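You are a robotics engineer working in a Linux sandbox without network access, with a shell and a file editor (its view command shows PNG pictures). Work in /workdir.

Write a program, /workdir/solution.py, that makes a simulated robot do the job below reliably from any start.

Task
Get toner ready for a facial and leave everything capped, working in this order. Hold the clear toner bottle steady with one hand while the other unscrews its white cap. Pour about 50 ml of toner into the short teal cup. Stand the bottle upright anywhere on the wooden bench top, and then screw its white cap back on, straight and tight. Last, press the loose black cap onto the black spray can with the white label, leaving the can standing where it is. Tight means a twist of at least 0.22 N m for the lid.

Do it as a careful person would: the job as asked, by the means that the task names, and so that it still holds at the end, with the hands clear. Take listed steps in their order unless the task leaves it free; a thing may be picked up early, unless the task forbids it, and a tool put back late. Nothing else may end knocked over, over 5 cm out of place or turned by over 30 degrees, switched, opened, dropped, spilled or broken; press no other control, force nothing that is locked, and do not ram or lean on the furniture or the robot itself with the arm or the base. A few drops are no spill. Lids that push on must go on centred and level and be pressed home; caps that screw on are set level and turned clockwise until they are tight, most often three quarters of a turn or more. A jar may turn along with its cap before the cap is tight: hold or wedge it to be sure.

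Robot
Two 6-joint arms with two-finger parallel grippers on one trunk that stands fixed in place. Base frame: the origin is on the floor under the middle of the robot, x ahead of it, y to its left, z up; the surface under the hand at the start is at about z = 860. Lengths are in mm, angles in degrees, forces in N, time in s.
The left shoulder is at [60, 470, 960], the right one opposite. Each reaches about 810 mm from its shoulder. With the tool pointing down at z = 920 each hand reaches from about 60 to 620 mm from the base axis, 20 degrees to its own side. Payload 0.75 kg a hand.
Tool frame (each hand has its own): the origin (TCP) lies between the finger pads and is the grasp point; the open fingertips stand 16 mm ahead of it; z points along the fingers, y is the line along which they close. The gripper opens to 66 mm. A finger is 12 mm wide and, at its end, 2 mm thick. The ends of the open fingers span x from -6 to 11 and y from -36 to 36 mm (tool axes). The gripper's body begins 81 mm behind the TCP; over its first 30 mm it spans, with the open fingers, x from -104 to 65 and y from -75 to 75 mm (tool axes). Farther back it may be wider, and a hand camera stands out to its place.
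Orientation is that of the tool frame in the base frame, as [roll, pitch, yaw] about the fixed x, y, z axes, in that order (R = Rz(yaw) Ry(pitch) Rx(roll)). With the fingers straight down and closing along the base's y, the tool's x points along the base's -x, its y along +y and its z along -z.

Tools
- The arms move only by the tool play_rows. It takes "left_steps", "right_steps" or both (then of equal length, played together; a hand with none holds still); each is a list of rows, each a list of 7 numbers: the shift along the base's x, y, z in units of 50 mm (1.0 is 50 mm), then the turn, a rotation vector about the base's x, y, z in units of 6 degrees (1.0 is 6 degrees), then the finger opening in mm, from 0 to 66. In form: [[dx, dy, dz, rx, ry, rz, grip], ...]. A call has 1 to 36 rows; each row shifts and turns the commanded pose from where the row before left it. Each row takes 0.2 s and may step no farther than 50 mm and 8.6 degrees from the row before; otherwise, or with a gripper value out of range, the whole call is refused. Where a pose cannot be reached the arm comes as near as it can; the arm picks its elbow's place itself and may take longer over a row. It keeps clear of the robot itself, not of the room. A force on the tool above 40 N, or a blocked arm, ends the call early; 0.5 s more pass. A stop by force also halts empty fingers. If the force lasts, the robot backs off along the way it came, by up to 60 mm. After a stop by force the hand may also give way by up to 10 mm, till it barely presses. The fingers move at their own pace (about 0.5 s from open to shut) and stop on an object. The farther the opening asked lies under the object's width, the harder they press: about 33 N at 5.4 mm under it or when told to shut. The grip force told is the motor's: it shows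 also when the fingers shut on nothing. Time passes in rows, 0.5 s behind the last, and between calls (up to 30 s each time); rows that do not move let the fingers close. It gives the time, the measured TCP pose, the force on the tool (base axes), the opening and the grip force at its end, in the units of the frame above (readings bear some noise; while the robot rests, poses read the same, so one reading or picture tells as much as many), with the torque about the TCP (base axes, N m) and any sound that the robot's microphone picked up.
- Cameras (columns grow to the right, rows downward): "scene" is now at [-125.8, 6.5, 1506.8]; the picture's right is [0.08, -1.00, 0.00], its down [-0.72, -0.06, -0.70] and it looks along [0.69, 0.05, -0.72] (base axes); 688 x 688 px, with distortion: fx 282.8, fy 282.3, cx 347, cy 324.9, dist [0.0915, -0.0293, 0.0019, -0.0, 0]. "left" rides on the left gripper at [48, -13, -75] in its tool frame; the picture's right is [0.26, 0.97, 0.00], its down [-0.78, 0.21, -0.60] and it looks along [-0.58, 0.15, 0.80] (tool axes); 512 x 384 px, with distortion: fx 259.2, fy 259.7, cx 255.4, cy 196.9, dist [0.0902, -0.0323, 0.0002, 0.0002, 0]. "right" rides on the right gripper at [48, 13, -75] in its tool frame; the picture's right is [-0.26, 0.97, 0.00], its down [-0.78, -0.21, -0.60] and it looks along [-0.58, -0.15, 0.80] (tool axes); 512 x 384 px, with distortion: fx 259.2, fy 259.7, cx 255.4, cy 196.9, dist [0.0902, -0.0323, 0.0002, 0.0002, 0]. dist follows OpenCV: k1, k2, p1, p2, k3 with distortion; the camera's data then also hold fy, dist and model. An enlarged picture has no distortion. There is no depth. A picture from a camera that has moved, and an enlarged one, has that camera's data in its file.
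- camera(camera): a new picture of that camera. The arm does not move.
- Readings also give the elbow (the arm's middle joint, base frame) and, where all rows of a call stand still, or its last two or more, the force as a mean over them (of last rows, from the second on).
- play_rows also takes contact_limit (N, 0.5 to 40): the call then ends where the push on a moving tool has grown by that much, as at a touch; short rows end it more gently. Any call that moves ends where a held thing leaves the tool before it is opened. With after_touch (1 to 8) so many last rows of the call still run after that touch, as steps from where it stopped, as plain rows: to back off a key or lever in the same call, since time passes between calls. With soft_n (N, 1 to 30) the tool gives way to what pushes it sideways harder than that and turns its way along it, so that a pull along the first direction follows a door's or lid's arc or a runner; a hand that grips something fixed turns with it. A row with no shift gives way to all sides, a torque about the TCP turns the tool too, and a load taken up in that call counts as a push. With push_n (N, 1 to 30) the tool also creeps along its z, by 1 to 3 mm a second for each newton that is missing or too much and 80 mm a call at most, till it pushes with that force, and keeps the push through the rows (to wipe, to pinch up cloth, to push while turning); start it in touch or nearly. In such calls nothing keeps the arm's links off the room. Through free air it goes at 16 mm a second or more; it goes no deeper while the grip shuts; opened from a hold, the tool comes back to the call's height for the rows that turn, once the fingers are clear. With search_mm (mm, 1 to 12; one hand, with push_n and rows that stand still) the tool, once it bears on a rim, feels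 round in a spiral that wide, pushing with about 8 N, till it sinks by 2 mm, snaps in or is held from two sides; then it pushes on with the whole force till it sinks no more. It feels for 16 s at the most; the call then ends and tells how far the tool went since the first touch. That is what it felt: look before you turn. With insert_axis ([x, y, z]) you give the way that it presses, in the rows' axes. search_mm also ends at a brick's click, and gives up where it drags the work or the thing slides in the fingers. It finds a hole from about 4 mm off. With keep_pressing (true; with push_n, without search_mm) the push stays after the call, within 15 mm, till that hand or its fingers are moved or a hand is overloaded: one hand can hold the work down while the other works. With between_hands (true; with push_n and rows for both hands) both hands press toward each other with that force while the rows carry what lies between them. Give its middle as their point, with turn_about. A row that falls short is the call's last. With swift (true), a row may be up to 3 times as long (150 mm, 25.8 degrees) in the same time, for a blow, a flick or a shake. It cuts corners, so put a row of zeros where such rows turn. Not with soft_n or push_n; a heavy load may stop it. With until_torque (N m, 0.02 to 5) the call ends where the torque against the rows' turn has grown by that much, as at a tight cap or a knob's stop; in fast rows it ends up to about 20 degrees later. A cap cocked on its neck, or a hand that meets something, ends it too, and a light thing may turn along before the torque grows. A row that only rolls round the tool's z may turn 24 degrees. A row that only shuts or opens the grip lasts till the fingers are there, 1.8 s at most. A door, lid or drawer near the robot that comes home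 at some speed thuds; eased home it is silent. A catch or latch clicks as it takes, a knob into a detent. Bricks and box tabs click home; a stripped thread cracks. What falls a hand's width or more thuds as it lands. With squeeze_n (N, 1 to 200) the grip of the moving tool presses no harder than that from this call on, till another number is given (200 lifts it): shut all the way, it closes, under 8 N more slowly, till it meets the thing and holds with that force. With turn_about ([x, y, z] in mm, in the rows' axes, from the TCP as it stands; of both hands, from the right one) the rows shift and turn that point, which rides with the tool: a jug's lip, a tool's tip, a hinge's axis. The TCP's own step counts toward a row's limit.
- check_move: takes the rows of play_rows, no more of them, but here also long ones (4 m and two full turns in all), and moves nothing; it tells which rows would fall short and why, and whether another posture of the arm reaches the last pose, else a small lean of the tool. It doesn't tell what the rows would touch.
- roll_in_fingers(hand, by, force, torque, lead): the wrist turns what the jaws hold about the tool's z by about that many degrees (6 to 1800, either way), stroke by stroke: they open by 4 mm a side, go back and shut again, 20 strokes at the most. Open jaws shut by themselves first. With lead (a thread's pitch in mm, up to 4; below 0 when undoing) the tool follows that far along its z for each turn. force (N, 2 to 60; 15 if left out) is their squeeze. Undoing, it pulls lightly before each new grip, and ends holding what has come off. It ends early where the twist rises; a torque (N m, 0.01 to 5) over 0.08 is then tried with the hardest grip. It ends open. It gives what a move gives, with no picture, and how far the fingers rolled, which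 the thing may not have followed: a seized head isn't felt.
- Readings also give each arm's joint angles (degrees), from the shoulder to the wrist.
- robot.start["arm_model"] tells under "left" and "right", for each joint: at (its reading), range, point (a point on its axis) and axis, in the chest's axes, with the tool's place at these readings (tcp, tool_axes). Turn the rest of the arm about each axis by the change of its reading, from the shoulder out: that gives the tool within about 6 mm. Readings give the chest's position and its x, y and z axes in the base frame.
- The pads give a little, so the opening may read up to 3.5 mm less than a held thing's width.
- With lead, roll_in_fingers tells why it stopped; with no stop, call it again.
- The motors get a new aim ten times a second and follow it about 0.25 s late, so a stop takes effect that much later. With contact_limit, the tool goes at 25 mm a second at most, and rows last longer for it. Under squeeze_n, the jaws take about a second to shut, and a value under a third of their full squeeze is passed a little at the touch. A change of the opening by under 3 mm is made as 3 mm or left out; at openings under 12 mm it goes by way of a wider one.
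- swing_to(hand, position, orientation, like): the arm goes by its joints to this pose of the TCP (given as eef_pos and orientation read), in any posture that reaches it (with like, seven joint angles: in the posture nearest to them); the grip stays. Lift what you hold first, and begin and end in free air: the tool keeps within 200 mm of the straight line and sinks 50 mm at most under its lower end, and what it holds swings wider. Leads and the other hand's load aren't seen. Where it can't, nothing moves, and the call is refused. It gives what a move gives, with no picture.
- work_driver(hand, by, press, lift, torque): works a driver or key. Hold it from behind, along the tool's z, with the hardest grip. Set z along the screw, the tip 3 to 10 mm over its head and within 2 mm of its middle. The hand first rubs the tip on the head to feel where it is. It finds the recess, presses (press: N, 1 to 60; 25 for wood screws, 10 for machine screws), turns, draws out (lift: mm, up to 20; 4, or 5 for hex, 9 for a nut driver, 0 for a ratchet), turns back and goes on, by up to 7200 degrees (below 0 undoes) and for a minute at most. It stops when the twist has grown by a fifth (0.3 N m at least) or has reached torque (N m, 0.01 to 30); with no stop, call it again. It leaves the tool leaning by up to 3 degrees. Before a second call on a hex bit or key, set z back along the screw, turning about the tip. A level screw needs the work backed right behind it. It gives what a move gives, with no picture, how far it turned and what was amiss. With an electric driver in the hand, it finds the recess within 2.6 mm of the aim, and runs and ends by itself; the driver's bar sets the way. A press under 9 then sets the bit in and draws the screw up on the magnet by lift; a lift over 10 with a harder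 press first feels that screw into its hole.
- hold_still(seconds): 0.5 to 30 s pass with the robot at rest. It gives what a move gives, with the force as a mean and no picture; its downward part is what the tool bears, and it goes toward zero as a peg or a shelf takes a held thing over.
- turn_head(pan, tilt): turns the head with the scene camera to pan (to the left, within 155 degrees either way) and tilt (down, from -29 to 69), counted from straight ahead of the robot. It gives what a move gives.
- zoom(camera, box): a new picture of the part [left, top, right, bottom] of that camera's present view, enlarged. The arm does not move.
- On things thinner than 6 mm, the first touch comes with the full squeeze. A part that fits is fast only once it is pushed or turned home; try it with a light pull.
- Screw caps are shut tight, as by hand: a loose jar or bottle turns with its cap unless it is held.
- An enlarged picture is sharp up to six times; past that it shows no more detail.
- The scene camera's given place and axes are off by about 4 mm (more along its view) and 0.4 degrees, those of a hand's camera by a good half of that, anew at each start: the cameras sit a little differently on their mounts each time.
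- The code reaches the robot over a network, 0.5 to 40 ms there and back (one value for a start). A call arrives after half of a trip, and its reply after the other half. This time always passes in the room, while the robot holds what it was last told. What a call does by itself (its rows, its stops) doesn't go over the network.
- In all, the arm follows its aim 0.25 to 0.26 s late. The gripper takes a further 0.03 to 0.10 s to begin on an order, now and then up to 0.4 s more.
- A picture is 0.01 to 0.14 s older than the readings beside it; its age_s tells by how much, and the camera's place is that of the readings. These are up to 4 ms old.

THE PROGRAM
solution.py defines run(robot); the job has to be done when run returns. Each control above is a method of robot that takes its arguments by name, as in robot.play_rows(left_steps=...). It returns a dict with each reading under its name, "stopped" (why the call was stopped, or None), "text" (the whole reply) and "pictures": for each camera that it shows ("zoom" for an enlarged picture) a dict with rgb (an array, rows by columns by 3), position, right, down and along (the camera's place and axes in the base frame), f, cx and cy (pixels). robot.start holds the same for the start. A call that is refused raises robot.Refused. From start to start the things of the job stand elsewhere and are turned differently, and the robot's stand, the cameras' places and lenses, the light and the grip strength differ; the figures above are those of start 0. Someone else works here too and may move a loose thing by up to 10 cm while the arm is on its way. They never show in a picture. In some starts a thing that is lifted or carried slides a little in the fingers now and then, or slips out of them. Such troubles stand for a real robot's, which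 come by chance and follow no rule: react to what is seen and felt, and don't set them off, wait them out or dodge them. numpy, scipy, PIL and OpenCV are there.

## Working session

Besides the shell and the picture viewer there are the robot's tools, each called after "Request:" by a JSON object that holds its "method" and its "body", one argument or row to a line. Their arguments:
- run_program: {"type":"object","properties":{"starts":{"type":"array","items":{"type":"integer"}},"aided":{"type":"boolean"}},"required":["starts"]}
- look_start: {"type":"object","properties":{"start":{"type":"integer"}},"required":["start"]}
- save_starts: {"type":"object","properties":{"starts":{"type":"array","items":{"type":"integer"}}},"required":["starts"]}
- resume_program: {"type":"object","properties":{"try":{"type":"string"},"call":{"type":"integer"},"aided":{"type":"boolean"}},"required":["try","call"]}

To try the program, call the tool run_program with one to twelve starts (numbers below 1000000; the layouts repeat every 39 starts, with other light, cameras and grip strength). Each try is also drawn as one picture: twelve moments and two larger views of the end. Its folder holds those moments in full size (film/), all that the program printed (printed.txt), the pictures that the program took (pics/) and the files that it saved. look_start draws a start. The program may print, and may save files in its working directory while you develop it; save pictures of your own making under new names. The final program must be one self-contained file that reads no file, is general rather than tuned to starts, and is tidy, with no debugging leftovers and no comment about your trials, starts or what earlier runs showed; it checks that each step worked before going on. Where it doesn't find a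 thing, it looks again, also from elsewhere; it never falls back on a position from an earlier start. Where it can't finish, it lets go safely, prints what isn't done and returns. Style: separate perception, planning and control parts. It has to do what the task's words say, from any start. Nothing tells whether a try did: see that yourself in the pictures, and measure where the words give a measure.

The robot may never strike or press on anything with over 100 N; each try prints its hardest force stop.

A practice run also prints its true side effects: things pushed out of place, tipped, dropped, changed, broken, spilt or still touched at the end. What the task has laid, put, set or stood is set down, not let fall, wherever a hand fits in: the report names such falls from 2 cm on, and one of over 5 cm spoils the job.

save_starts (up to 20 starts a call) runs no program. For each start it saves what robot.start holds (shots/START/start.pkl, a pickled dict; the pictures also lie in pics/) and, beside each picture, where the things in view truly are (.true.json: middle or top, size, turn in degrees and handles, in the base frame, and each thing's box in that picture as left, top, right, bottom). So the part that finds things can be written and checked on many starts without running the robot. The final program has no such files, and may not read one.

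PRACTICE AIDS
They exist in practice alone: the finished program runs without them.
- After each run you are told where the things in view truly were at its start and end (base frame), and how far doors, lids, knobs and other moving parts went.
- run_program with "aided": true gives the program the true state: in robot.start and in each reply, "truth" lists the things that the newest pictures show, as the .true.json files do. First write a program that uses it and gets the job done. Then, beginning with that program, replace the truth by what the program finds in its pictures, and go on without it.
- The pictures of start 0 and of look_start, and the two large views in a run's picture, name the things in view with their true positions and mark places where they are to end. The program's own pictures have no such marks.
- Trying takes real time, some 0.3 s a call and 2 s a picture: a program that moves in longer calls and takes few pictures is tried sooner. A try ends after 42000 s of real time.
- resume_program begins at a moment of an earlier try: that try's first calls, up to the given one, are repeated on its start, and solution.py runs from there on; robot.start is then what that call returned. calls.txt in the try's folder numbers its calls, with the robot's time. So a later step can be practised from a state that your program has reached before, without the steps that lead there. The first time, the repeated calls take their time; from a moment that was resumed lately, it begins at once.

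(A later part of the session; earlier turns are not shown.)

Request:
{"method": "run_program", "body": {
  "starts": [1,2,3,4,5,6,7,8,9,10,11,12],
  "aided": true
}}

```text
start 1: the program ran to its end; ended at 543 s after 495 calls; force stops 0; side effects: none; picture: runs/030_start1/film.png
truly, at the start (base frame, mm): toner bottle middle [343.0, 37.0, 929.0], turned 26.0 degrees; mixing cup middle [534.0, 366.0, 895.0], turned 109.0 degrees; care bench top top [710.0, 120.0, 860.0], turned -90.0 degrees; deodorant can middle [491.0, -76.0, 921.0], turned -136.0 degrees; lid middle [343.0, 37.0, 992.0], turned 26.0 degrees; deodorant can cap middle [430.0, -150.0, 884.0], turned -90.0 degrees; measuring jug middle [646.0, 173.0, 920.0], turned -80.0 degrees
truly, at the end (base frame, mm): toner bottle middle [359.0, 115.0, 929.0], turned 43.0 degrees; mixing cup middle [534.0, 366.0, 895.0], turned 109.0 degrees; deodorant can middle [490.0, -75.0, 921.0], turned -136.0 degrees
truly, parts that move: battery tester bay spring contact slides from 0 (shut) to 3 (open) mm: -0 at the start, -0 to -0 on the way, -0 at the end; battery tester switch turns from -7 (shut) to 7 (open) degrees: -7 at the start, -7 to -7 on the way, -7 at the end; right bench top drawer slides from 0 (shut) to 343 (open) mm: 0 at the start, 0 to 0 on the way, 0 at the end; right bench second drawer slides from 0 (shut) to 343 (open) mm: 0 at the start, 0 to 0 on the way, 0 at the end; ultraviolet steriliser start button slides from 0 (shut) to 3 (open) mm: -0 at the start, -0 to -0 on the way, -0 at the end; battery charger switch turns from -7 (shut) to 7 (open) degrees: -7 at the start, -7 to -7 on the way, -7 at the end; left bench top drawer slides from 0 (shut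) to 343 (open) mm: 0 at the start, 0 to 0 on the way, 0 at the end; battery charger left bay spring contact slides from 0 (shut) to 3 (open) mm: -0 at the start, -0 to -0 on the way, -0 at the end
uncap: the right hand has missed the white cap
Done: about 51 ml of toner are in the cup, and bottle and can are capped.

start 2: the program ran to its end; ended at 1239 s after 942 calls; force stops 2, the hardest at 40 N; side effects: none; picture: runs/030_start2/film.png
truly, at the start (base frame, mm): toner bottle middle [336.0, 114.0, 929.0], turned 137.0 degrees; mixing cup middle [401.0, 425.0, 895.0], turned 139.0 degrees; deodorant can middle [367.0, -35.0, 921.0], turned 56.0 degrees; lid middle [336.0, 114.0, 992.0], turned 137.0 degrees; measuring jug middle [596.0, 173.0, 920.0], turned -80.0 degrees; rinsing beaker middle [610.0, 30.0, 910.0], turned -90.0 degrees; deodorant can cap middle [380.0, -150.0, 884.0], turned -90.0 degrees; cleaning sponge middle [545.0, -680.0, 877.0]; battery middle [650.0, 219.0, 885.0], turned -90.0 degrees; battery middle [650.0, 251.0, 885.0], turned -90.0 degrees; battery middle [650.0, 283.0, 885.0], turned -90.0 degrees; face cloth middle [633.0, -442.0, 863.0], its own corners [[526.0, -345.0, 865.0], [534.0, -542.0, 863.0], [733.0, -535.0, 863.0], [725.0, -338.0, 864.0]], 100% lying open; right bench top drawer middle [438.0, -530.0, 736.0], slid to 0.0 (shut 0.0, open 343.0)
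truly, at the end (base frame, mm): toner bottle middle [311.0, -97.0, 929.0], turned 153.0 degrees; mixing cup middle [401.0, 425.0, 895.0], turned 139.0 degrees; deodorant can middle [367.0, -33.0, 921.0], turned 59.0 degrees; cleaning sponge middle [545.0, -680.0, 877.0]
truly, parts that move: right bench top drawer slides from 0 (shut) to 343 (open) mm: 0 at the start, 0 to 0 on the way, 0 at the end; battery tester bay spring contact slides from 0 (shut) to 3 (open) mm: -0 at the start, -0 to -0 on the way, -0 at the end; battery tester switch turns from -7 (shut) to 7 (open) degrees: -7 at the start, -7 to -7 on the way, -7 at the end; electric toothbrush head turns from 0 (shut) to 360 (open) degrees: -0 at the start, -0 to -0 on the way, -0 at the end; electric toothbrush button slides from 0 (shut) to 3 (open) mm: -0 at the start, -0 to -0 on the way, -0 at the end; wax warmer dial turns from 0 (shut) to 180 (open) degrees: 0 at the start, 0 to 0 on the way, 0 at the end; right bench second drawer slides from 0 (shut) to 343 (open) mm: 0 at the start, 0 to 0 on the way, 0 at the end; left bench top drawer slides from 0 (shut) to 343 (open) mm: 0 at the start, 0 to 0 on the way, 0 at the end
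recap: the black cap is not to be found
recap: the left arm cannot follow its path
recap: the left arm stopped: stopped in row 8 (left hand): the held thing left the tool; the commanded pose is now the measured one
cap_can: the black cap does not snap onto the can
cap_can: the black cap does not snap onto the can
cap_can: the black cap is not to be found
cap_can: the black cap is not to be found
Not done: pressing the black cap onto the can.

start 3: the program ran to its end; ended at 552 s after 502 calls; force stops 0; side effects: none; picture: runs/030_start3/film.png
truly, at the start (base frame, mm): toner bottle middle [382.0, 18.0, 929.0], turned 23.0 degrees; mixing cup middle [545.0, 415.0, 895.0], turned -74.0 degrees; care bench top top [660.0, 120.0, 860.0], turned -90.0 degrees; deodorant can middle [456.0, -57.0, 921.0], turned 162.0 degrees; lid middle [382.0, 18.0, 992.0], turned 23.0 degrees; deodorant can cap middle [380.0, -150.0, 884.0], turned -90.0 degrees; measuring jug middle [596.0, 173.0, 920.0], turned -80.0 degrees; rinsing beaker middle [610.0, 30.0, 910.0], turned -90.0 degrees; wax spatula middle [600.0, -115.0, 861.0], turned -94.0 degrees; battery middle [650.0, 219.0, 885.0], turned -90.0 degrees; battery middle [650.0, 251.0, 885.0], turned -90.0 degrees; battery middle [650.0, 283.0, 885.0], turned -90.0 degrees; battery middle [650.0, 315.0, 885.0], turned -90.0 degrees
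truly, at the end (base frame, mm): toner bottle middle [311.0, 100.0, 929.0], turned 38.0 degrees; mixing cup middle [548.0, 412.0, 895.0], turned -75.0 degrees; deodorant can middle [458.0, -56.0, 921.0], turned 162.0 degrees; cleaning sponge middle [545.0, -680.0, 877.0]
truly, parts that move: battery tester bay spring contact slides from 0 (shut) to 3 (open) mm: -0 at the start, -0 to -0 on the way, -0 at the end; battery tester switch turns from -7 (shut) to 7 (open) degrees: -7 at the start, -7 to -7 on the way, -7 at the end; wax warmer dial turns from 0 (shut) to 180 (open) degrees: 0 at the start, 0 to 0 on the way, 0 at the end; electric toothbrush button slides from 0 (shut) to 3 (open) mm: -0 at the start, -0 to -0 on the way, -0 at the end; right bench top drawer slides from 0 (shut) to 343 (open) mm: 0 at the start, 0 to 0 on the way, 0 at the end; right bench second drawer slides from 0 (shut) to 343 (open) mm: 0 at the start, 0 to 0 on the way, 0 at the end; ultraviolet steriliser start button slides from 0 (shut) to 3 (open) mm: -0 at the start, -0 to -0 on the way, -0 at the end; battery charger switch turns from -7 (shut) to 7 (open) degrees: -7 at the start, -7 to -7 on the way, -7 at the end
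uncap: the left arm stopped: stopped in row 5 (left hand): the held thing left the tool; the commanded pose is now the measured one
pour: the toner's level is lost from view
Done: about 65 ml of toner are in the cup, and bottle and can are capped.

start 4: the program ran to its end; ended at 315 s after 273 calls; force stops 4, the hardest at 40 N; side effects: none; picture: runs/030_start4/film.png
truly, at the start (base frame, mm): toner bottle middle [481.0, 150.0, 929.0], turned 31.0 degrees; mixing cup middle [444.0, 264.0, 895.0], turned 173.0 degrees; deodorant can middle [364.0, 12.0, 921.0], turned -154.0 degrees; lid middle [481.0, 150.0, 992.0], turned 31.0 degrees; deodorant can cap middle [380.0, -150.0, 884.0], turned -90.0 degrees; measuring jug middle [596.0, 173.0, 920.0], turned -80.0 degrees; rinsing beaker middle [610.0, 30.0, 910.0], turned -90.0 degrees; wax spatula middle [600.0, -115.0, 861.0], turned -94.0 degrees; battery middle [650.0, 219.0, 885.0], turned -90.0 degrees; battery middle [650.0, 251.0, 885.0], turned -90.0 degrees; battery middle [650.0, 283.0, 885.0], turned -90.0 degrees; battery middle [650.0, 315.0, 885.0], turned -90.0 degrees
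truly, at the end (base frame, mm): toner bottle middle [526.0, 384.0, 929.0], turned 18.0 degrees; mixing cup middle [444.0, 264.0, 895.0], turned 173.0 degrees; deodorant can middle [364.0, 12.0, 921.0], turned -154.0 degrees; lid middle [330.0, -279.0, 869.0], turned -19.0 degrees; cleaning sponge middle [545.0, -680.0, 877.0]
truly, parts that move: battery tester bay spring contact slides from 0 (shut) to 3 (open) mm: -0 at the start, -0 to -0 on the way, -0 at the end; battery tester switch turns from -7 (shut) to 7 (open) degrees: -7 at the start, -7 to -7 on the way, -7 at the end; electric toothbrush head turns from 0 (shut) to 360 (open) degrees: -0 at the start, -0 to -0 on the way, -0 at the end; electric toothbrush button slides from 0 (shut) to 3 (open) mm: -0 at the start, -0 to -0 on the way, -0 at the end; right bench top drawer slides from 0 (shut) to 343 (open) mm: 0 at the start, 0 to 0 on the way, 0 at the end; wax warmer dial turns from 0 (shut) to 180 (open) degrees: 0 at the start, 0 to 0 on the way, 0 at the end; right bench second drawer slides from 0 (shut) to 343 (open) mm: 0 at the start, 0 to 0 on the way, 0 at the end; battery charger switch turns from -7 (shut) to 7 (open) degrees: -7 at the start, -7 to -7 on the way, -7 at the end
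pour: the right arm stopped: stopped in row 2 (right hand): the force on the tool passed its limit at 40 N (the readings are from after the stop); the commanded pose is now the measured one
pour: the right arm stopped: stopped in row 3 (right hand): the force on the tool passed its limit at 40 N (the readings are from after the stop); the commanded pose is now the measured one
pour: the right arm stopped: stopped in row 3 (right hand): the force on the tool passed its limit at 40 N (the readings are from after the stop); the commanded pose is now the measured one
pour: the right arm stopped: stopped in row 3 (right hand): the force on the tool passed its limit at 40 N (the readings are from after the stop); the commanded pose is now the measured one
Not done: pouring the toner; screwing the white cap back on; pressing the black cap onto the can.

start 5: the program ran to its end; ended at 549 s after 478 calls; force stops 2, the hardest at 40 N; side effects: none; picture: runs/030_start5/film.png
truly, at the start (base frame, mm): toner bottle middle [446.0, 130.0, 929.0], turned 93.0 degrees; mixing cup middle [354.0, 326.0, 895.0], turned -41.0 degrees; deodorant can middle [436.0, 17.0, 921.0], turned -104.0 degrees; lid middle [446.0, 130.0, 992.0], turned 93.0 degrees; deodorant can cap middle [380.0, -150.0, 884.0], turned -90.0 degrees; measuring jug middle [596.0, 173.0, 920.0], turned -80.0 degrees; rinsing beaker middle [610.0, 30.0, 910.0], turned -90.0 degrees; wax spatula middle [600.0, -115.0, 861.0], turned -94.0 degrees; battery middle [650.0, 219.0, 885.0], turned -90.0 degrees; battery middle [650.0, 251.0, 885.0], turned -90.0 degrees
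truly, at the end (base frame, mm): toner bottle middle [315.0, -19.0, 929.0], turned 26.0 degrees; mixing cup middle [354.0, 326.0, 895.0], turned -41.0 degrees; deodorant can middle [436.0, 17.0, 921.0], turned -104.0 degrees; cleaning sponge middle [545.0, -680.0, 877.0]
truly, parts that move: battery tester bay spring contact slides from 0 (shut) to 3 (open) mm: -0 at the start, -0 to -0 on the way, -0 at the end; battery tester switch turns from -7 (shut) to 7 (open) degrees: -7 at the start, -7 to -7 on the way, -7 at the end; electric toothbrush button slides from 0 (shut) to 3 (open) mm: -0 at the start, -0 to -0 on the way, -0 at the end; right bench top drawer slides from 0 (shut) to 343 (open) mm: 0 at the start, 0 to 0 on the way, 0 at the end; wax warmer dial turns from 0 (shut) to 180 (open) degrees: 0 at the start, 0 to 0 on the way, 0 at the end; right bench second drawer slides from 0 (shut) to 343 (open) mm: 0 at the start, 0 to 0 on the way, 0 at the end; battery charger switch turns from -7 (shut) to 7 (open) degrees: -7 at the start, -7 to -7 on the way, -7 at the end; left bench top drawer slides from 0 (shut) to 343 (open) mm: 0 at the start, 0 to 0 on the way, 0 at the end
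pour: the left arm stopped: stopped in row 5 (left hand): the held thing left the tool; the commanded pose is now the measured one
pour: the right arm stopped: stopped in row 2 (right hand): the force on the tool passed its limit at 40 N (the readings are from after the stop); the commanded pose is now the measured one
pour: the right arm stopped: stopped in row 4 (right hand): the force on the tool passed its limit at 40 N (the readings are from after the stop); the commanded pose is now the measured one
Done: about 54 ml of toner are in the cup, and bottle and can are capped.

start 6: the program ran to its end; ended at 720 s after 655 calls; force stops 5, the hardest at 40 N; side effects: none; picture: runs/030_start6/film.png
truly, at the start (base frame, mm): toner bottle middle [357.0, 171.0, 929.0], turned -11.0 degrees; mixing cup middle [602.0, 412.0, 895.0], turned -20.0 degrees; deodorant can middle [504.0, 82.0, 921.0], turned 71.0 degrees; lid middle [357.0, 171.0, 992.0], turned -11.0 degrees; measuring jug middle [646.0, 223.0, 920.0], turned -80.0 degrees; cleaning sponge middle [595.0, -630.0, 877.0]
truly, at the end (base frame, mm): toner bottle middle [358.0, -64.0, 929.0], turned -54.0 degrees; mixing cup middle [607.0, 411.0, 895.0], turned -22.0 degrees; care bench top top [710.0, 170.0, 860.0], turned -90.0 degrees; deodorant can middle [500.0, 78.0, 921.0], turned 72.0 degrees
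truly, parts that move: battery tester switch turns from -7 (shut) to 7 (open) degrees: -7 at the start, -7 to -7 on the way, -7 at the end; battery tester bay spring contact slides from 0 (shut) to 3 (open) mm: -0 at the start, -0 to -0 on the way, -0 at the end; right bench top drawer slides from 0 (shut) to 343 (open) mm: 0 at the start, 0 to 0 on the way, 0 at the end; right bench second drawer slides from 0 (shut) to 343 (open) mm: 0 at the start, 0 to 0 on the way, 0 at the end; electric toothbrush head turns from 0 (shut) to 360 (open) degrees: -0 at the start, -0 to -0 on the way, -0 at the end; ultraviolet steriliser start button slides from 0 (shut) to 3 (open) mm: -0 at the start, -0 to -0 on the way, -0 at the end; battery charger switch turns from -7 (shut) to 7 (open) degrees: -7 at the start, -7 to -7 on the way, -7 at the end; electric toothbrush button slides from 0 (shut) to 3 (open) mm: -0 at the start, -0 to -0 on the way, -0 at the end
cap_can: there is no room to get at the spray can
cap_can: the black cap does not snap onto the can
Done: about 50 ml of toner are in the cup, and bottle and can are capped.

start 7: the program ran to its end; ended at 707 s after 739 calls; force stops 2, the hardest at 40 N; side effects: none; picture: runs/030_start7/film.png
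truly, at the start (base frame, mm): toner bottle middle [291.0, 43.0, 929.0], turned -124.0 degrees; mixing cup middle [402.0, 399.0, 895.0], turned 74.0 degrees; deodorant can middle [513.0, 18.0, 921.0], turned 14.0 degrees; lid middle [291.0, 43.0, 992.0], turned -124.0 degrees; deodorant can cap middle [380.0, -150.0, 884.0], turned -90.0 degrees; measuring jug middle [596.0, 173.0, 920.0], turned -80.0 degrees; rinsing beaker middle [610.0, 30.0, 910.0], turned -90.0 degrees; wax spatula middle [600.0, -115.0, 861.0], turned -94.0 degrees; battery middle [650.0, 219.0, 885.0], turned -90.0 degrees; battery middle [650.0, 251.0, 885.0], turned -90.0 degrees; battery middle [650.0, 283.0, 885.0], turned -90.0 degrees
truly, at the end (base frame, mm): toner bottle middle [314.0, -57.0, 929.0], turned -156.0 degrees; mixing cup middle [402.0, 399.0, 895.0], turned 74.0 degrees; deodorant can middle [513.0, 18.0, 921.0], turned 13.0 degrees; cleaning sponge middle [545.0, -680.0, 877.0]
truly, parts that move: battery tester bay spring contact slides from 0 (shut) to 3 (open) mm: -0 at the start, -0 to -0 on the way, -0 at the end; battery tester switch turns from -7 (shut) to 7 (open) degrees: -7 at the start, -7 to -7 on the way, -7 at the end; electric toothbrush button slides from 0 (shut) to 3 (open) mm: -0 at the start, -0 to -0 on the way, -0 at the end; right bench top drawer slides from 0 (shut) to 343 (open) mm: 0 at the start, 0 to 0 on the way, 0 at the end; wax warmer dial turns from 0 (shut) to 180 (open) degrees: 0 at the start, 0 to 0 on the way, 0 at the end; right bench second drawer slides from 0 (shut) to 343 (open) mm: 0 at the start, 0 to 0 on the way, 0 at the end; left bench top drawer slides from 0 (shut) to 343 (open) mm: 0 at the start, 0 to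 0 on the way, 0 at the end; ultraviolet steriliser start button slides from 0 (shut) to 3 (open) mm: -0 at the start, -0 to -0 on the way, -0 at the end
cap_can: the black cap does not snap onto the can
cap_can: things keep moving
cap_can: things keep moving
cap_can: things keep moving
Not done: pressing the black cap onto the can.

start 8: the program ran to its end; ended at 506 s after 436 calls; force stops 0; side effects: none; picture: runs/030_start8/film.png
truly, at the start (base frame, mm): toner bottle middle [382.0, 11.0, 929.0], turned -147.0 degrees; mixing cup middle [545.0, 309.0, 895.0], turned 158.0 degrees; care bench top top [660.0, 70.0, 860.0], turned -90.0 degrees; deodorant can middle [307.0, -38.0, 921.0], turned 91.0 degrees; lid middle [382.0, 11.0, 992.0], turned -147.0 degrees; deodorant can cap middle [380.0, -200.0, 884.0], turned -90.0 degrees; measuring jug middle [596.0, 123.0, 920.0], turned -80.0 degrees; rinsing beaker middle [610.0, -20.0, 910.0], turned -90.0 degrees; wax spatula middle [600.0, -165.0, 861.0], turned -94.0 degrees
truly, at the end (base frame, mm): toner bottle middle [315.0, 101.0, 929.0], turned -148.0 degrees; mixing cup middle [545.0, 309.0, 895.0], turned 158.0 degrees; deodorant can middle [307.0, -39.0, 921.0], turned 90.0 degrees
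truly, parts that move: battery tester bay spring contact slides from 0 (shut) to 3 (open) mm: -0 at the start, -0 to -0 on the way, -0 at the end; battery tester switch turns from -7 (shut) to 7 (open) degrees: -7 at the start, -7 to -7 on the way, -7 at the end; right bench top drawer slides from 0 (shut) to 343 (open) mm: 0 at the start, 0 to 0 on the way, 0 at the end; wax warmer dial turns from 0 (shut) to 180 (open) degrees: 0 at the start, 0 to 0 on the way, 0 at the end; right bench second drawer slides from 0 (shut) to 343 (open) mm: 0 at the start, 0 to 0 on the way, 0 at the end; electric toothbrush button slides from 0 (shut) to 3 (open) mm: -0 at the start, -0 to -0 on the way, -0 at the end; battery charger switch turns from -7 (shut) to 7 (open) degrees: -7 at the start, -7 to -7 on the way, -7 at the end; ultraviolet steriliser start button slides from 0 (shut) to 3 (open) mm: -0 at the start, -0 to -0 on the way, -0 at the end
Done: about 50 ml of toner are in the cup, and bottle and can are capped.

start 9: the program ran to its end; ended at 471 s after 451 calls; force stops 0; side effects: none; picture: runs/030_start9/film.png
truly, at the start (base frame, mm): toner bottle middle [401.0, 0.0, 929.0], turned -28.0 degrees; mixing cup middle [604.0, 396.0, 895.0], turned -127.0 degrees; deodorant can middle [361.0, -169.0, 921.0], turned -41.0 degrees; lid middle [401.0, 0.0, 992.0], turned -28.0 degrees; deodorant can cap middle [430.0, -150.0, 884.0], turned -90.0 degrees
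truly, at the end (base frame, mm): toner bottle middle [361.0, 144.0, 929.0], turned -21.0 degrees; mixing cup middle [604.0, 395.0, 895.0], turned -127.0 degrees; deodorant can middle [361.0, -169.0, 921.0], turned -41.0 degrees
truly, parts that move: battery tester bay spring contact slides from 0 (shut) to 3 (open) mm: -0 at the start, -0 to -0 on the way, -0 at the end; battery tester switch turns from -7 (shut) to 7 (open) degrees: -7 at the start, -7 to -7 on the way, -7 at the end; right bench top drawer slides from 0 (shut) to 343 (open) mm: 0 at the start, 0 to 0 on the way, 0 at the end; wax warmer dial turns from 0 (shut) to 180 (open) degrees: 0 at the start, 0 to 0 on the way, 0 at the end; right bench second drawer slides from 0 (shut) to 343 (open) mm: 0 at the start, 0 to 0 on the way, 0 at the end; ultraviolet steriliser start button slides from 0 (shut) to 3 (open) mm: -0 at the start, -0 to -0 on the way, -0 at the end; battery charger switch turns from -7 (shut) to 7 (open) degrees: -7 at the start, -7 to -7 on the way, -7 at the end; ultraviolet steriliser lid turns from 0 (shut) to 105 (open) degrees: -0 at the start, -0 to -0 on the way, -0 at the end
cap_can: there is no room to get at the black cap
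cap_can: there is no room to get at the black cap
cap_can: there is no room to get at the black cap
cap_can: there is no room to get at the black cap
Not done: pressing the black cap onto the can.

start 10: the program ran to its end; ended at 452 s after 394 calls; force stops 0; side effects: none; picture: runs/030_start10/film.png
truly, at the start (base frame, mm): toner bottle middle [330.0, 107.0, 929.0], turned 85.0 degrees; mixing cup middle [435.0, 252.0, 895.0], turned -119.0 degrees; deodorant can middle [350.0, 35.0, 921.0], turned -15.0 degrees; lid middle [330.0, 107.0, 992.0], turned 85.0 degrees; deodorant can cap middle [380.0, -150.0, 884.0], turned -90.0 degrees; measuring jug middle [596.0, 173.0, 920.0], turned -80.0 degrees; rinsing beaker middle [610.0, 30.0, 910.0], turned -90.0 degrees; wax spatula middle [600.0, -115.0, 861.0], turned -94.0 degrees; battery middle [650.0, 219.0, 885.0], turned -90.0 degrees; battery middle [650.0, 251.0, 885.0], turned -90.0 degrees; battery middle [650.0, 283.0, 885.0], turned -90.0 degrees; blush brush middle [639.0, -194.0, 874.0], turned -85.0 degrees
truly, at the end (base frame, mm): toner bottle middle [314.0, -82.0, 929.0], turned 106.0 degrees; mixing cup middle [435.0, 251.0, 895.0], turned -119.0 degrees; deodorant can middle [348.0, 35.0, 921.0], turned -15.0 degrees; cleaning sponge middle [545.0, -680.0, 877.0]
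truly, parts that move: battery tester bay spring contact slides from 0 (shut) to 3 (open) mm: -0 at the start, -0 to -0 on the way, -0 at the end; battery tester switch turns from -7 (shut) to 7 (open) degrees: -7 at the start, -7 to -7 on the way, -7 at the end; electric toothbrush button slides from 0 (shut) to 3 (open) mm: -0 at the start, -0 to -0 on the way, -0 at the end; right bench top drawer slides from 0 (shut) to 343 (open) mm: 0 at the start, 0 to 0 on the way, 0 at the end; wax warmer dial turns from 0 (shut) to 180 (open) degrees: 0 at the start, 0 to 0 on the way, 0 at the end; right bench second drawer slides from 0 (shut) to 343 (open) mm: 0 at the start, 0 to 0 on the way, 0 at the end; battery charger switch turns from -7 (shut) to 7 (open) degrees: -7 at the start, -7 to -7 on the way, -7 at the end
Done: about 51 ml of toner are in the cup, and bottle and can are capped.

start 11: the program ran to its end; ended at 493 s after 463 calls; force stops 1, the hardest at 40 N; side effects: none; picture: runs/030_start11/film.png
truly, at the start (base frame, mm): toner bottle middle [348.0, 251.0, 929.0], turned -14.0 degrees; mixing cup middle [500.0, 383.0, 895.0], turned -10.0 degrees; deodorant can middle [476.0, 61.0, 921.0], turned 34.0 degrees; lid middle [348.0, 251.0, 992.0], turned -14.0 degrees; cleaning sponge middle [545.0, -630.0, 877.0]; measuring jug middle [596.0, 223.0, 920.0], turned -80.0 degrees; right bench top drawer middle [438.0, -480.0, 736.0], slid to 0.0 (shut 0.0, open 343.0)
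truly, at the end (base frame, mm): toner bottle middle [312.0, 99.0, 929.0], turned -4.0 degrees; mixing cup middle [500.0, 383.0, 895.0], turned -10.0 degrees; deodorant can middle [476.0, 61.0, 921.0], turned 34.0 degrees; cleaning sponge middle [545.0, -630.0, 877.0]
truly, parts that move: right bench top drawer slides from 0 (shut) to 343 (open) mm: 0 at the start, 0 to 0 on the way, 0 at the end; battery tester bay spring contact slides from 0 (shut) to 3 (open) mm: -0 at the start, -0 to -0 on the way, -0 at the end; battery tester switch turns from -7 (shut) to 7 (open) degrees: -7 at the start, -7 to -7 on the way, -7 at the end; wax warmer dial turns from 0 (shut) to 180 (open) degrees: 0 at the start, 0 to 0 on the way, 0 at the end; electric toothbrush button slides from 0 (shut) to 3 (open) mm: -0 at the start, -0 to -0 on the way, -0 at the end; right bench second drawer slides from 0 (shut) to 343 (open) mm: 0 at the start, 0 to 0 on the way, 0 at the end; battery charger switch turns from -7 (shut) to 7 (open) degrees: -7 at the start, -7 to -7 on the way, -7 at the end; ultraviolet steriliser start button slides from 0 (shut) to 3 (open) mm: -0 at the start, -0 to -0 on the way, -0 at the end
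Done: about 54 ml of toner are in the cup, and bottle and can are capped.

start 12: the program ran to its end; ended at 108 s after 69 calls; force stops 0; side effects: none; picture: runs/030_start12/film.png
truly, at the start (base frame, mm): toner bottle middle [324.0, 124.0, 929.0], turned -160.0 degrees; mixing cup middle [351.0, 451.0, 895.0], turned 158.0 degrees; care bench top top [660.0, 220.0, 860.0], turned -90.0 degrees; deodorant can middle [432.0, 161.0, 921.0], turned 161.0 degrees; lid middle [324.0, 124.0, 992.0], turned -160.0 degrees; cleaning sponge middle [545.0, -580.0, 877.0]; measuring jug middle [596.0, 273.0, 920.0], turned -80.0 degrees; right bench top drawer middle [438.0, -430.0, 736.0], slid to 0.0 (shut 0.0, open 343.0); rinsing beaker middle [610.0, 130.0, 910.0], turned -90.0 degrees
truly, at the end (base frame, mm): toner bottle middle [324.0, 124.0, 929.0], turned -160.0 degrees; mixing cup middle [351.0, 451.0, 895.0], turned 158.0 degrees; care bench top top [660.0, 220.0, 860.0], turned -90.0 degrees; deodorant can middle [432.0, 161.0, 921.0], turned 161.0 degrees; cleaning sponge middle [545.0, -580.0, 877.0]
truly, parts that move: right bench top drawer slides from 0 (shut) to 343 (open) mm: 0 at the start, 0 to 0 on the way, 0 at the end; battery tester switch turns from -7 (shut) to 7 (open) degrees: -7 at the start, -7 to -7 on the way, -7 at the end; battery tester bay spring contact slides from 0 (shut) to 3 (open) mm: -0 at the start, -0 to -0 on the way, -0 at the end; wax warmer dial turns from 0 (shut) to 180 (open) degrees: 0 at the start, 0 to 0 on the way, 0 at the end
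CRASH shape):
       ~~~~~~~~~~~~~~~~~^^^^^^^
  File "solution.py", line 1989, in g
    try: r=f(self,*a,**k)
           ~^^^^^^^^^^^^^
  File "solution.py", line 1172, in steadying
    xy = self.world.places[shape].p
         ~~~~~~~~~~~~~~~~~^^^^^^^
KeyError: <<run_path>.Shape object at 0x7f67811f9160>
```

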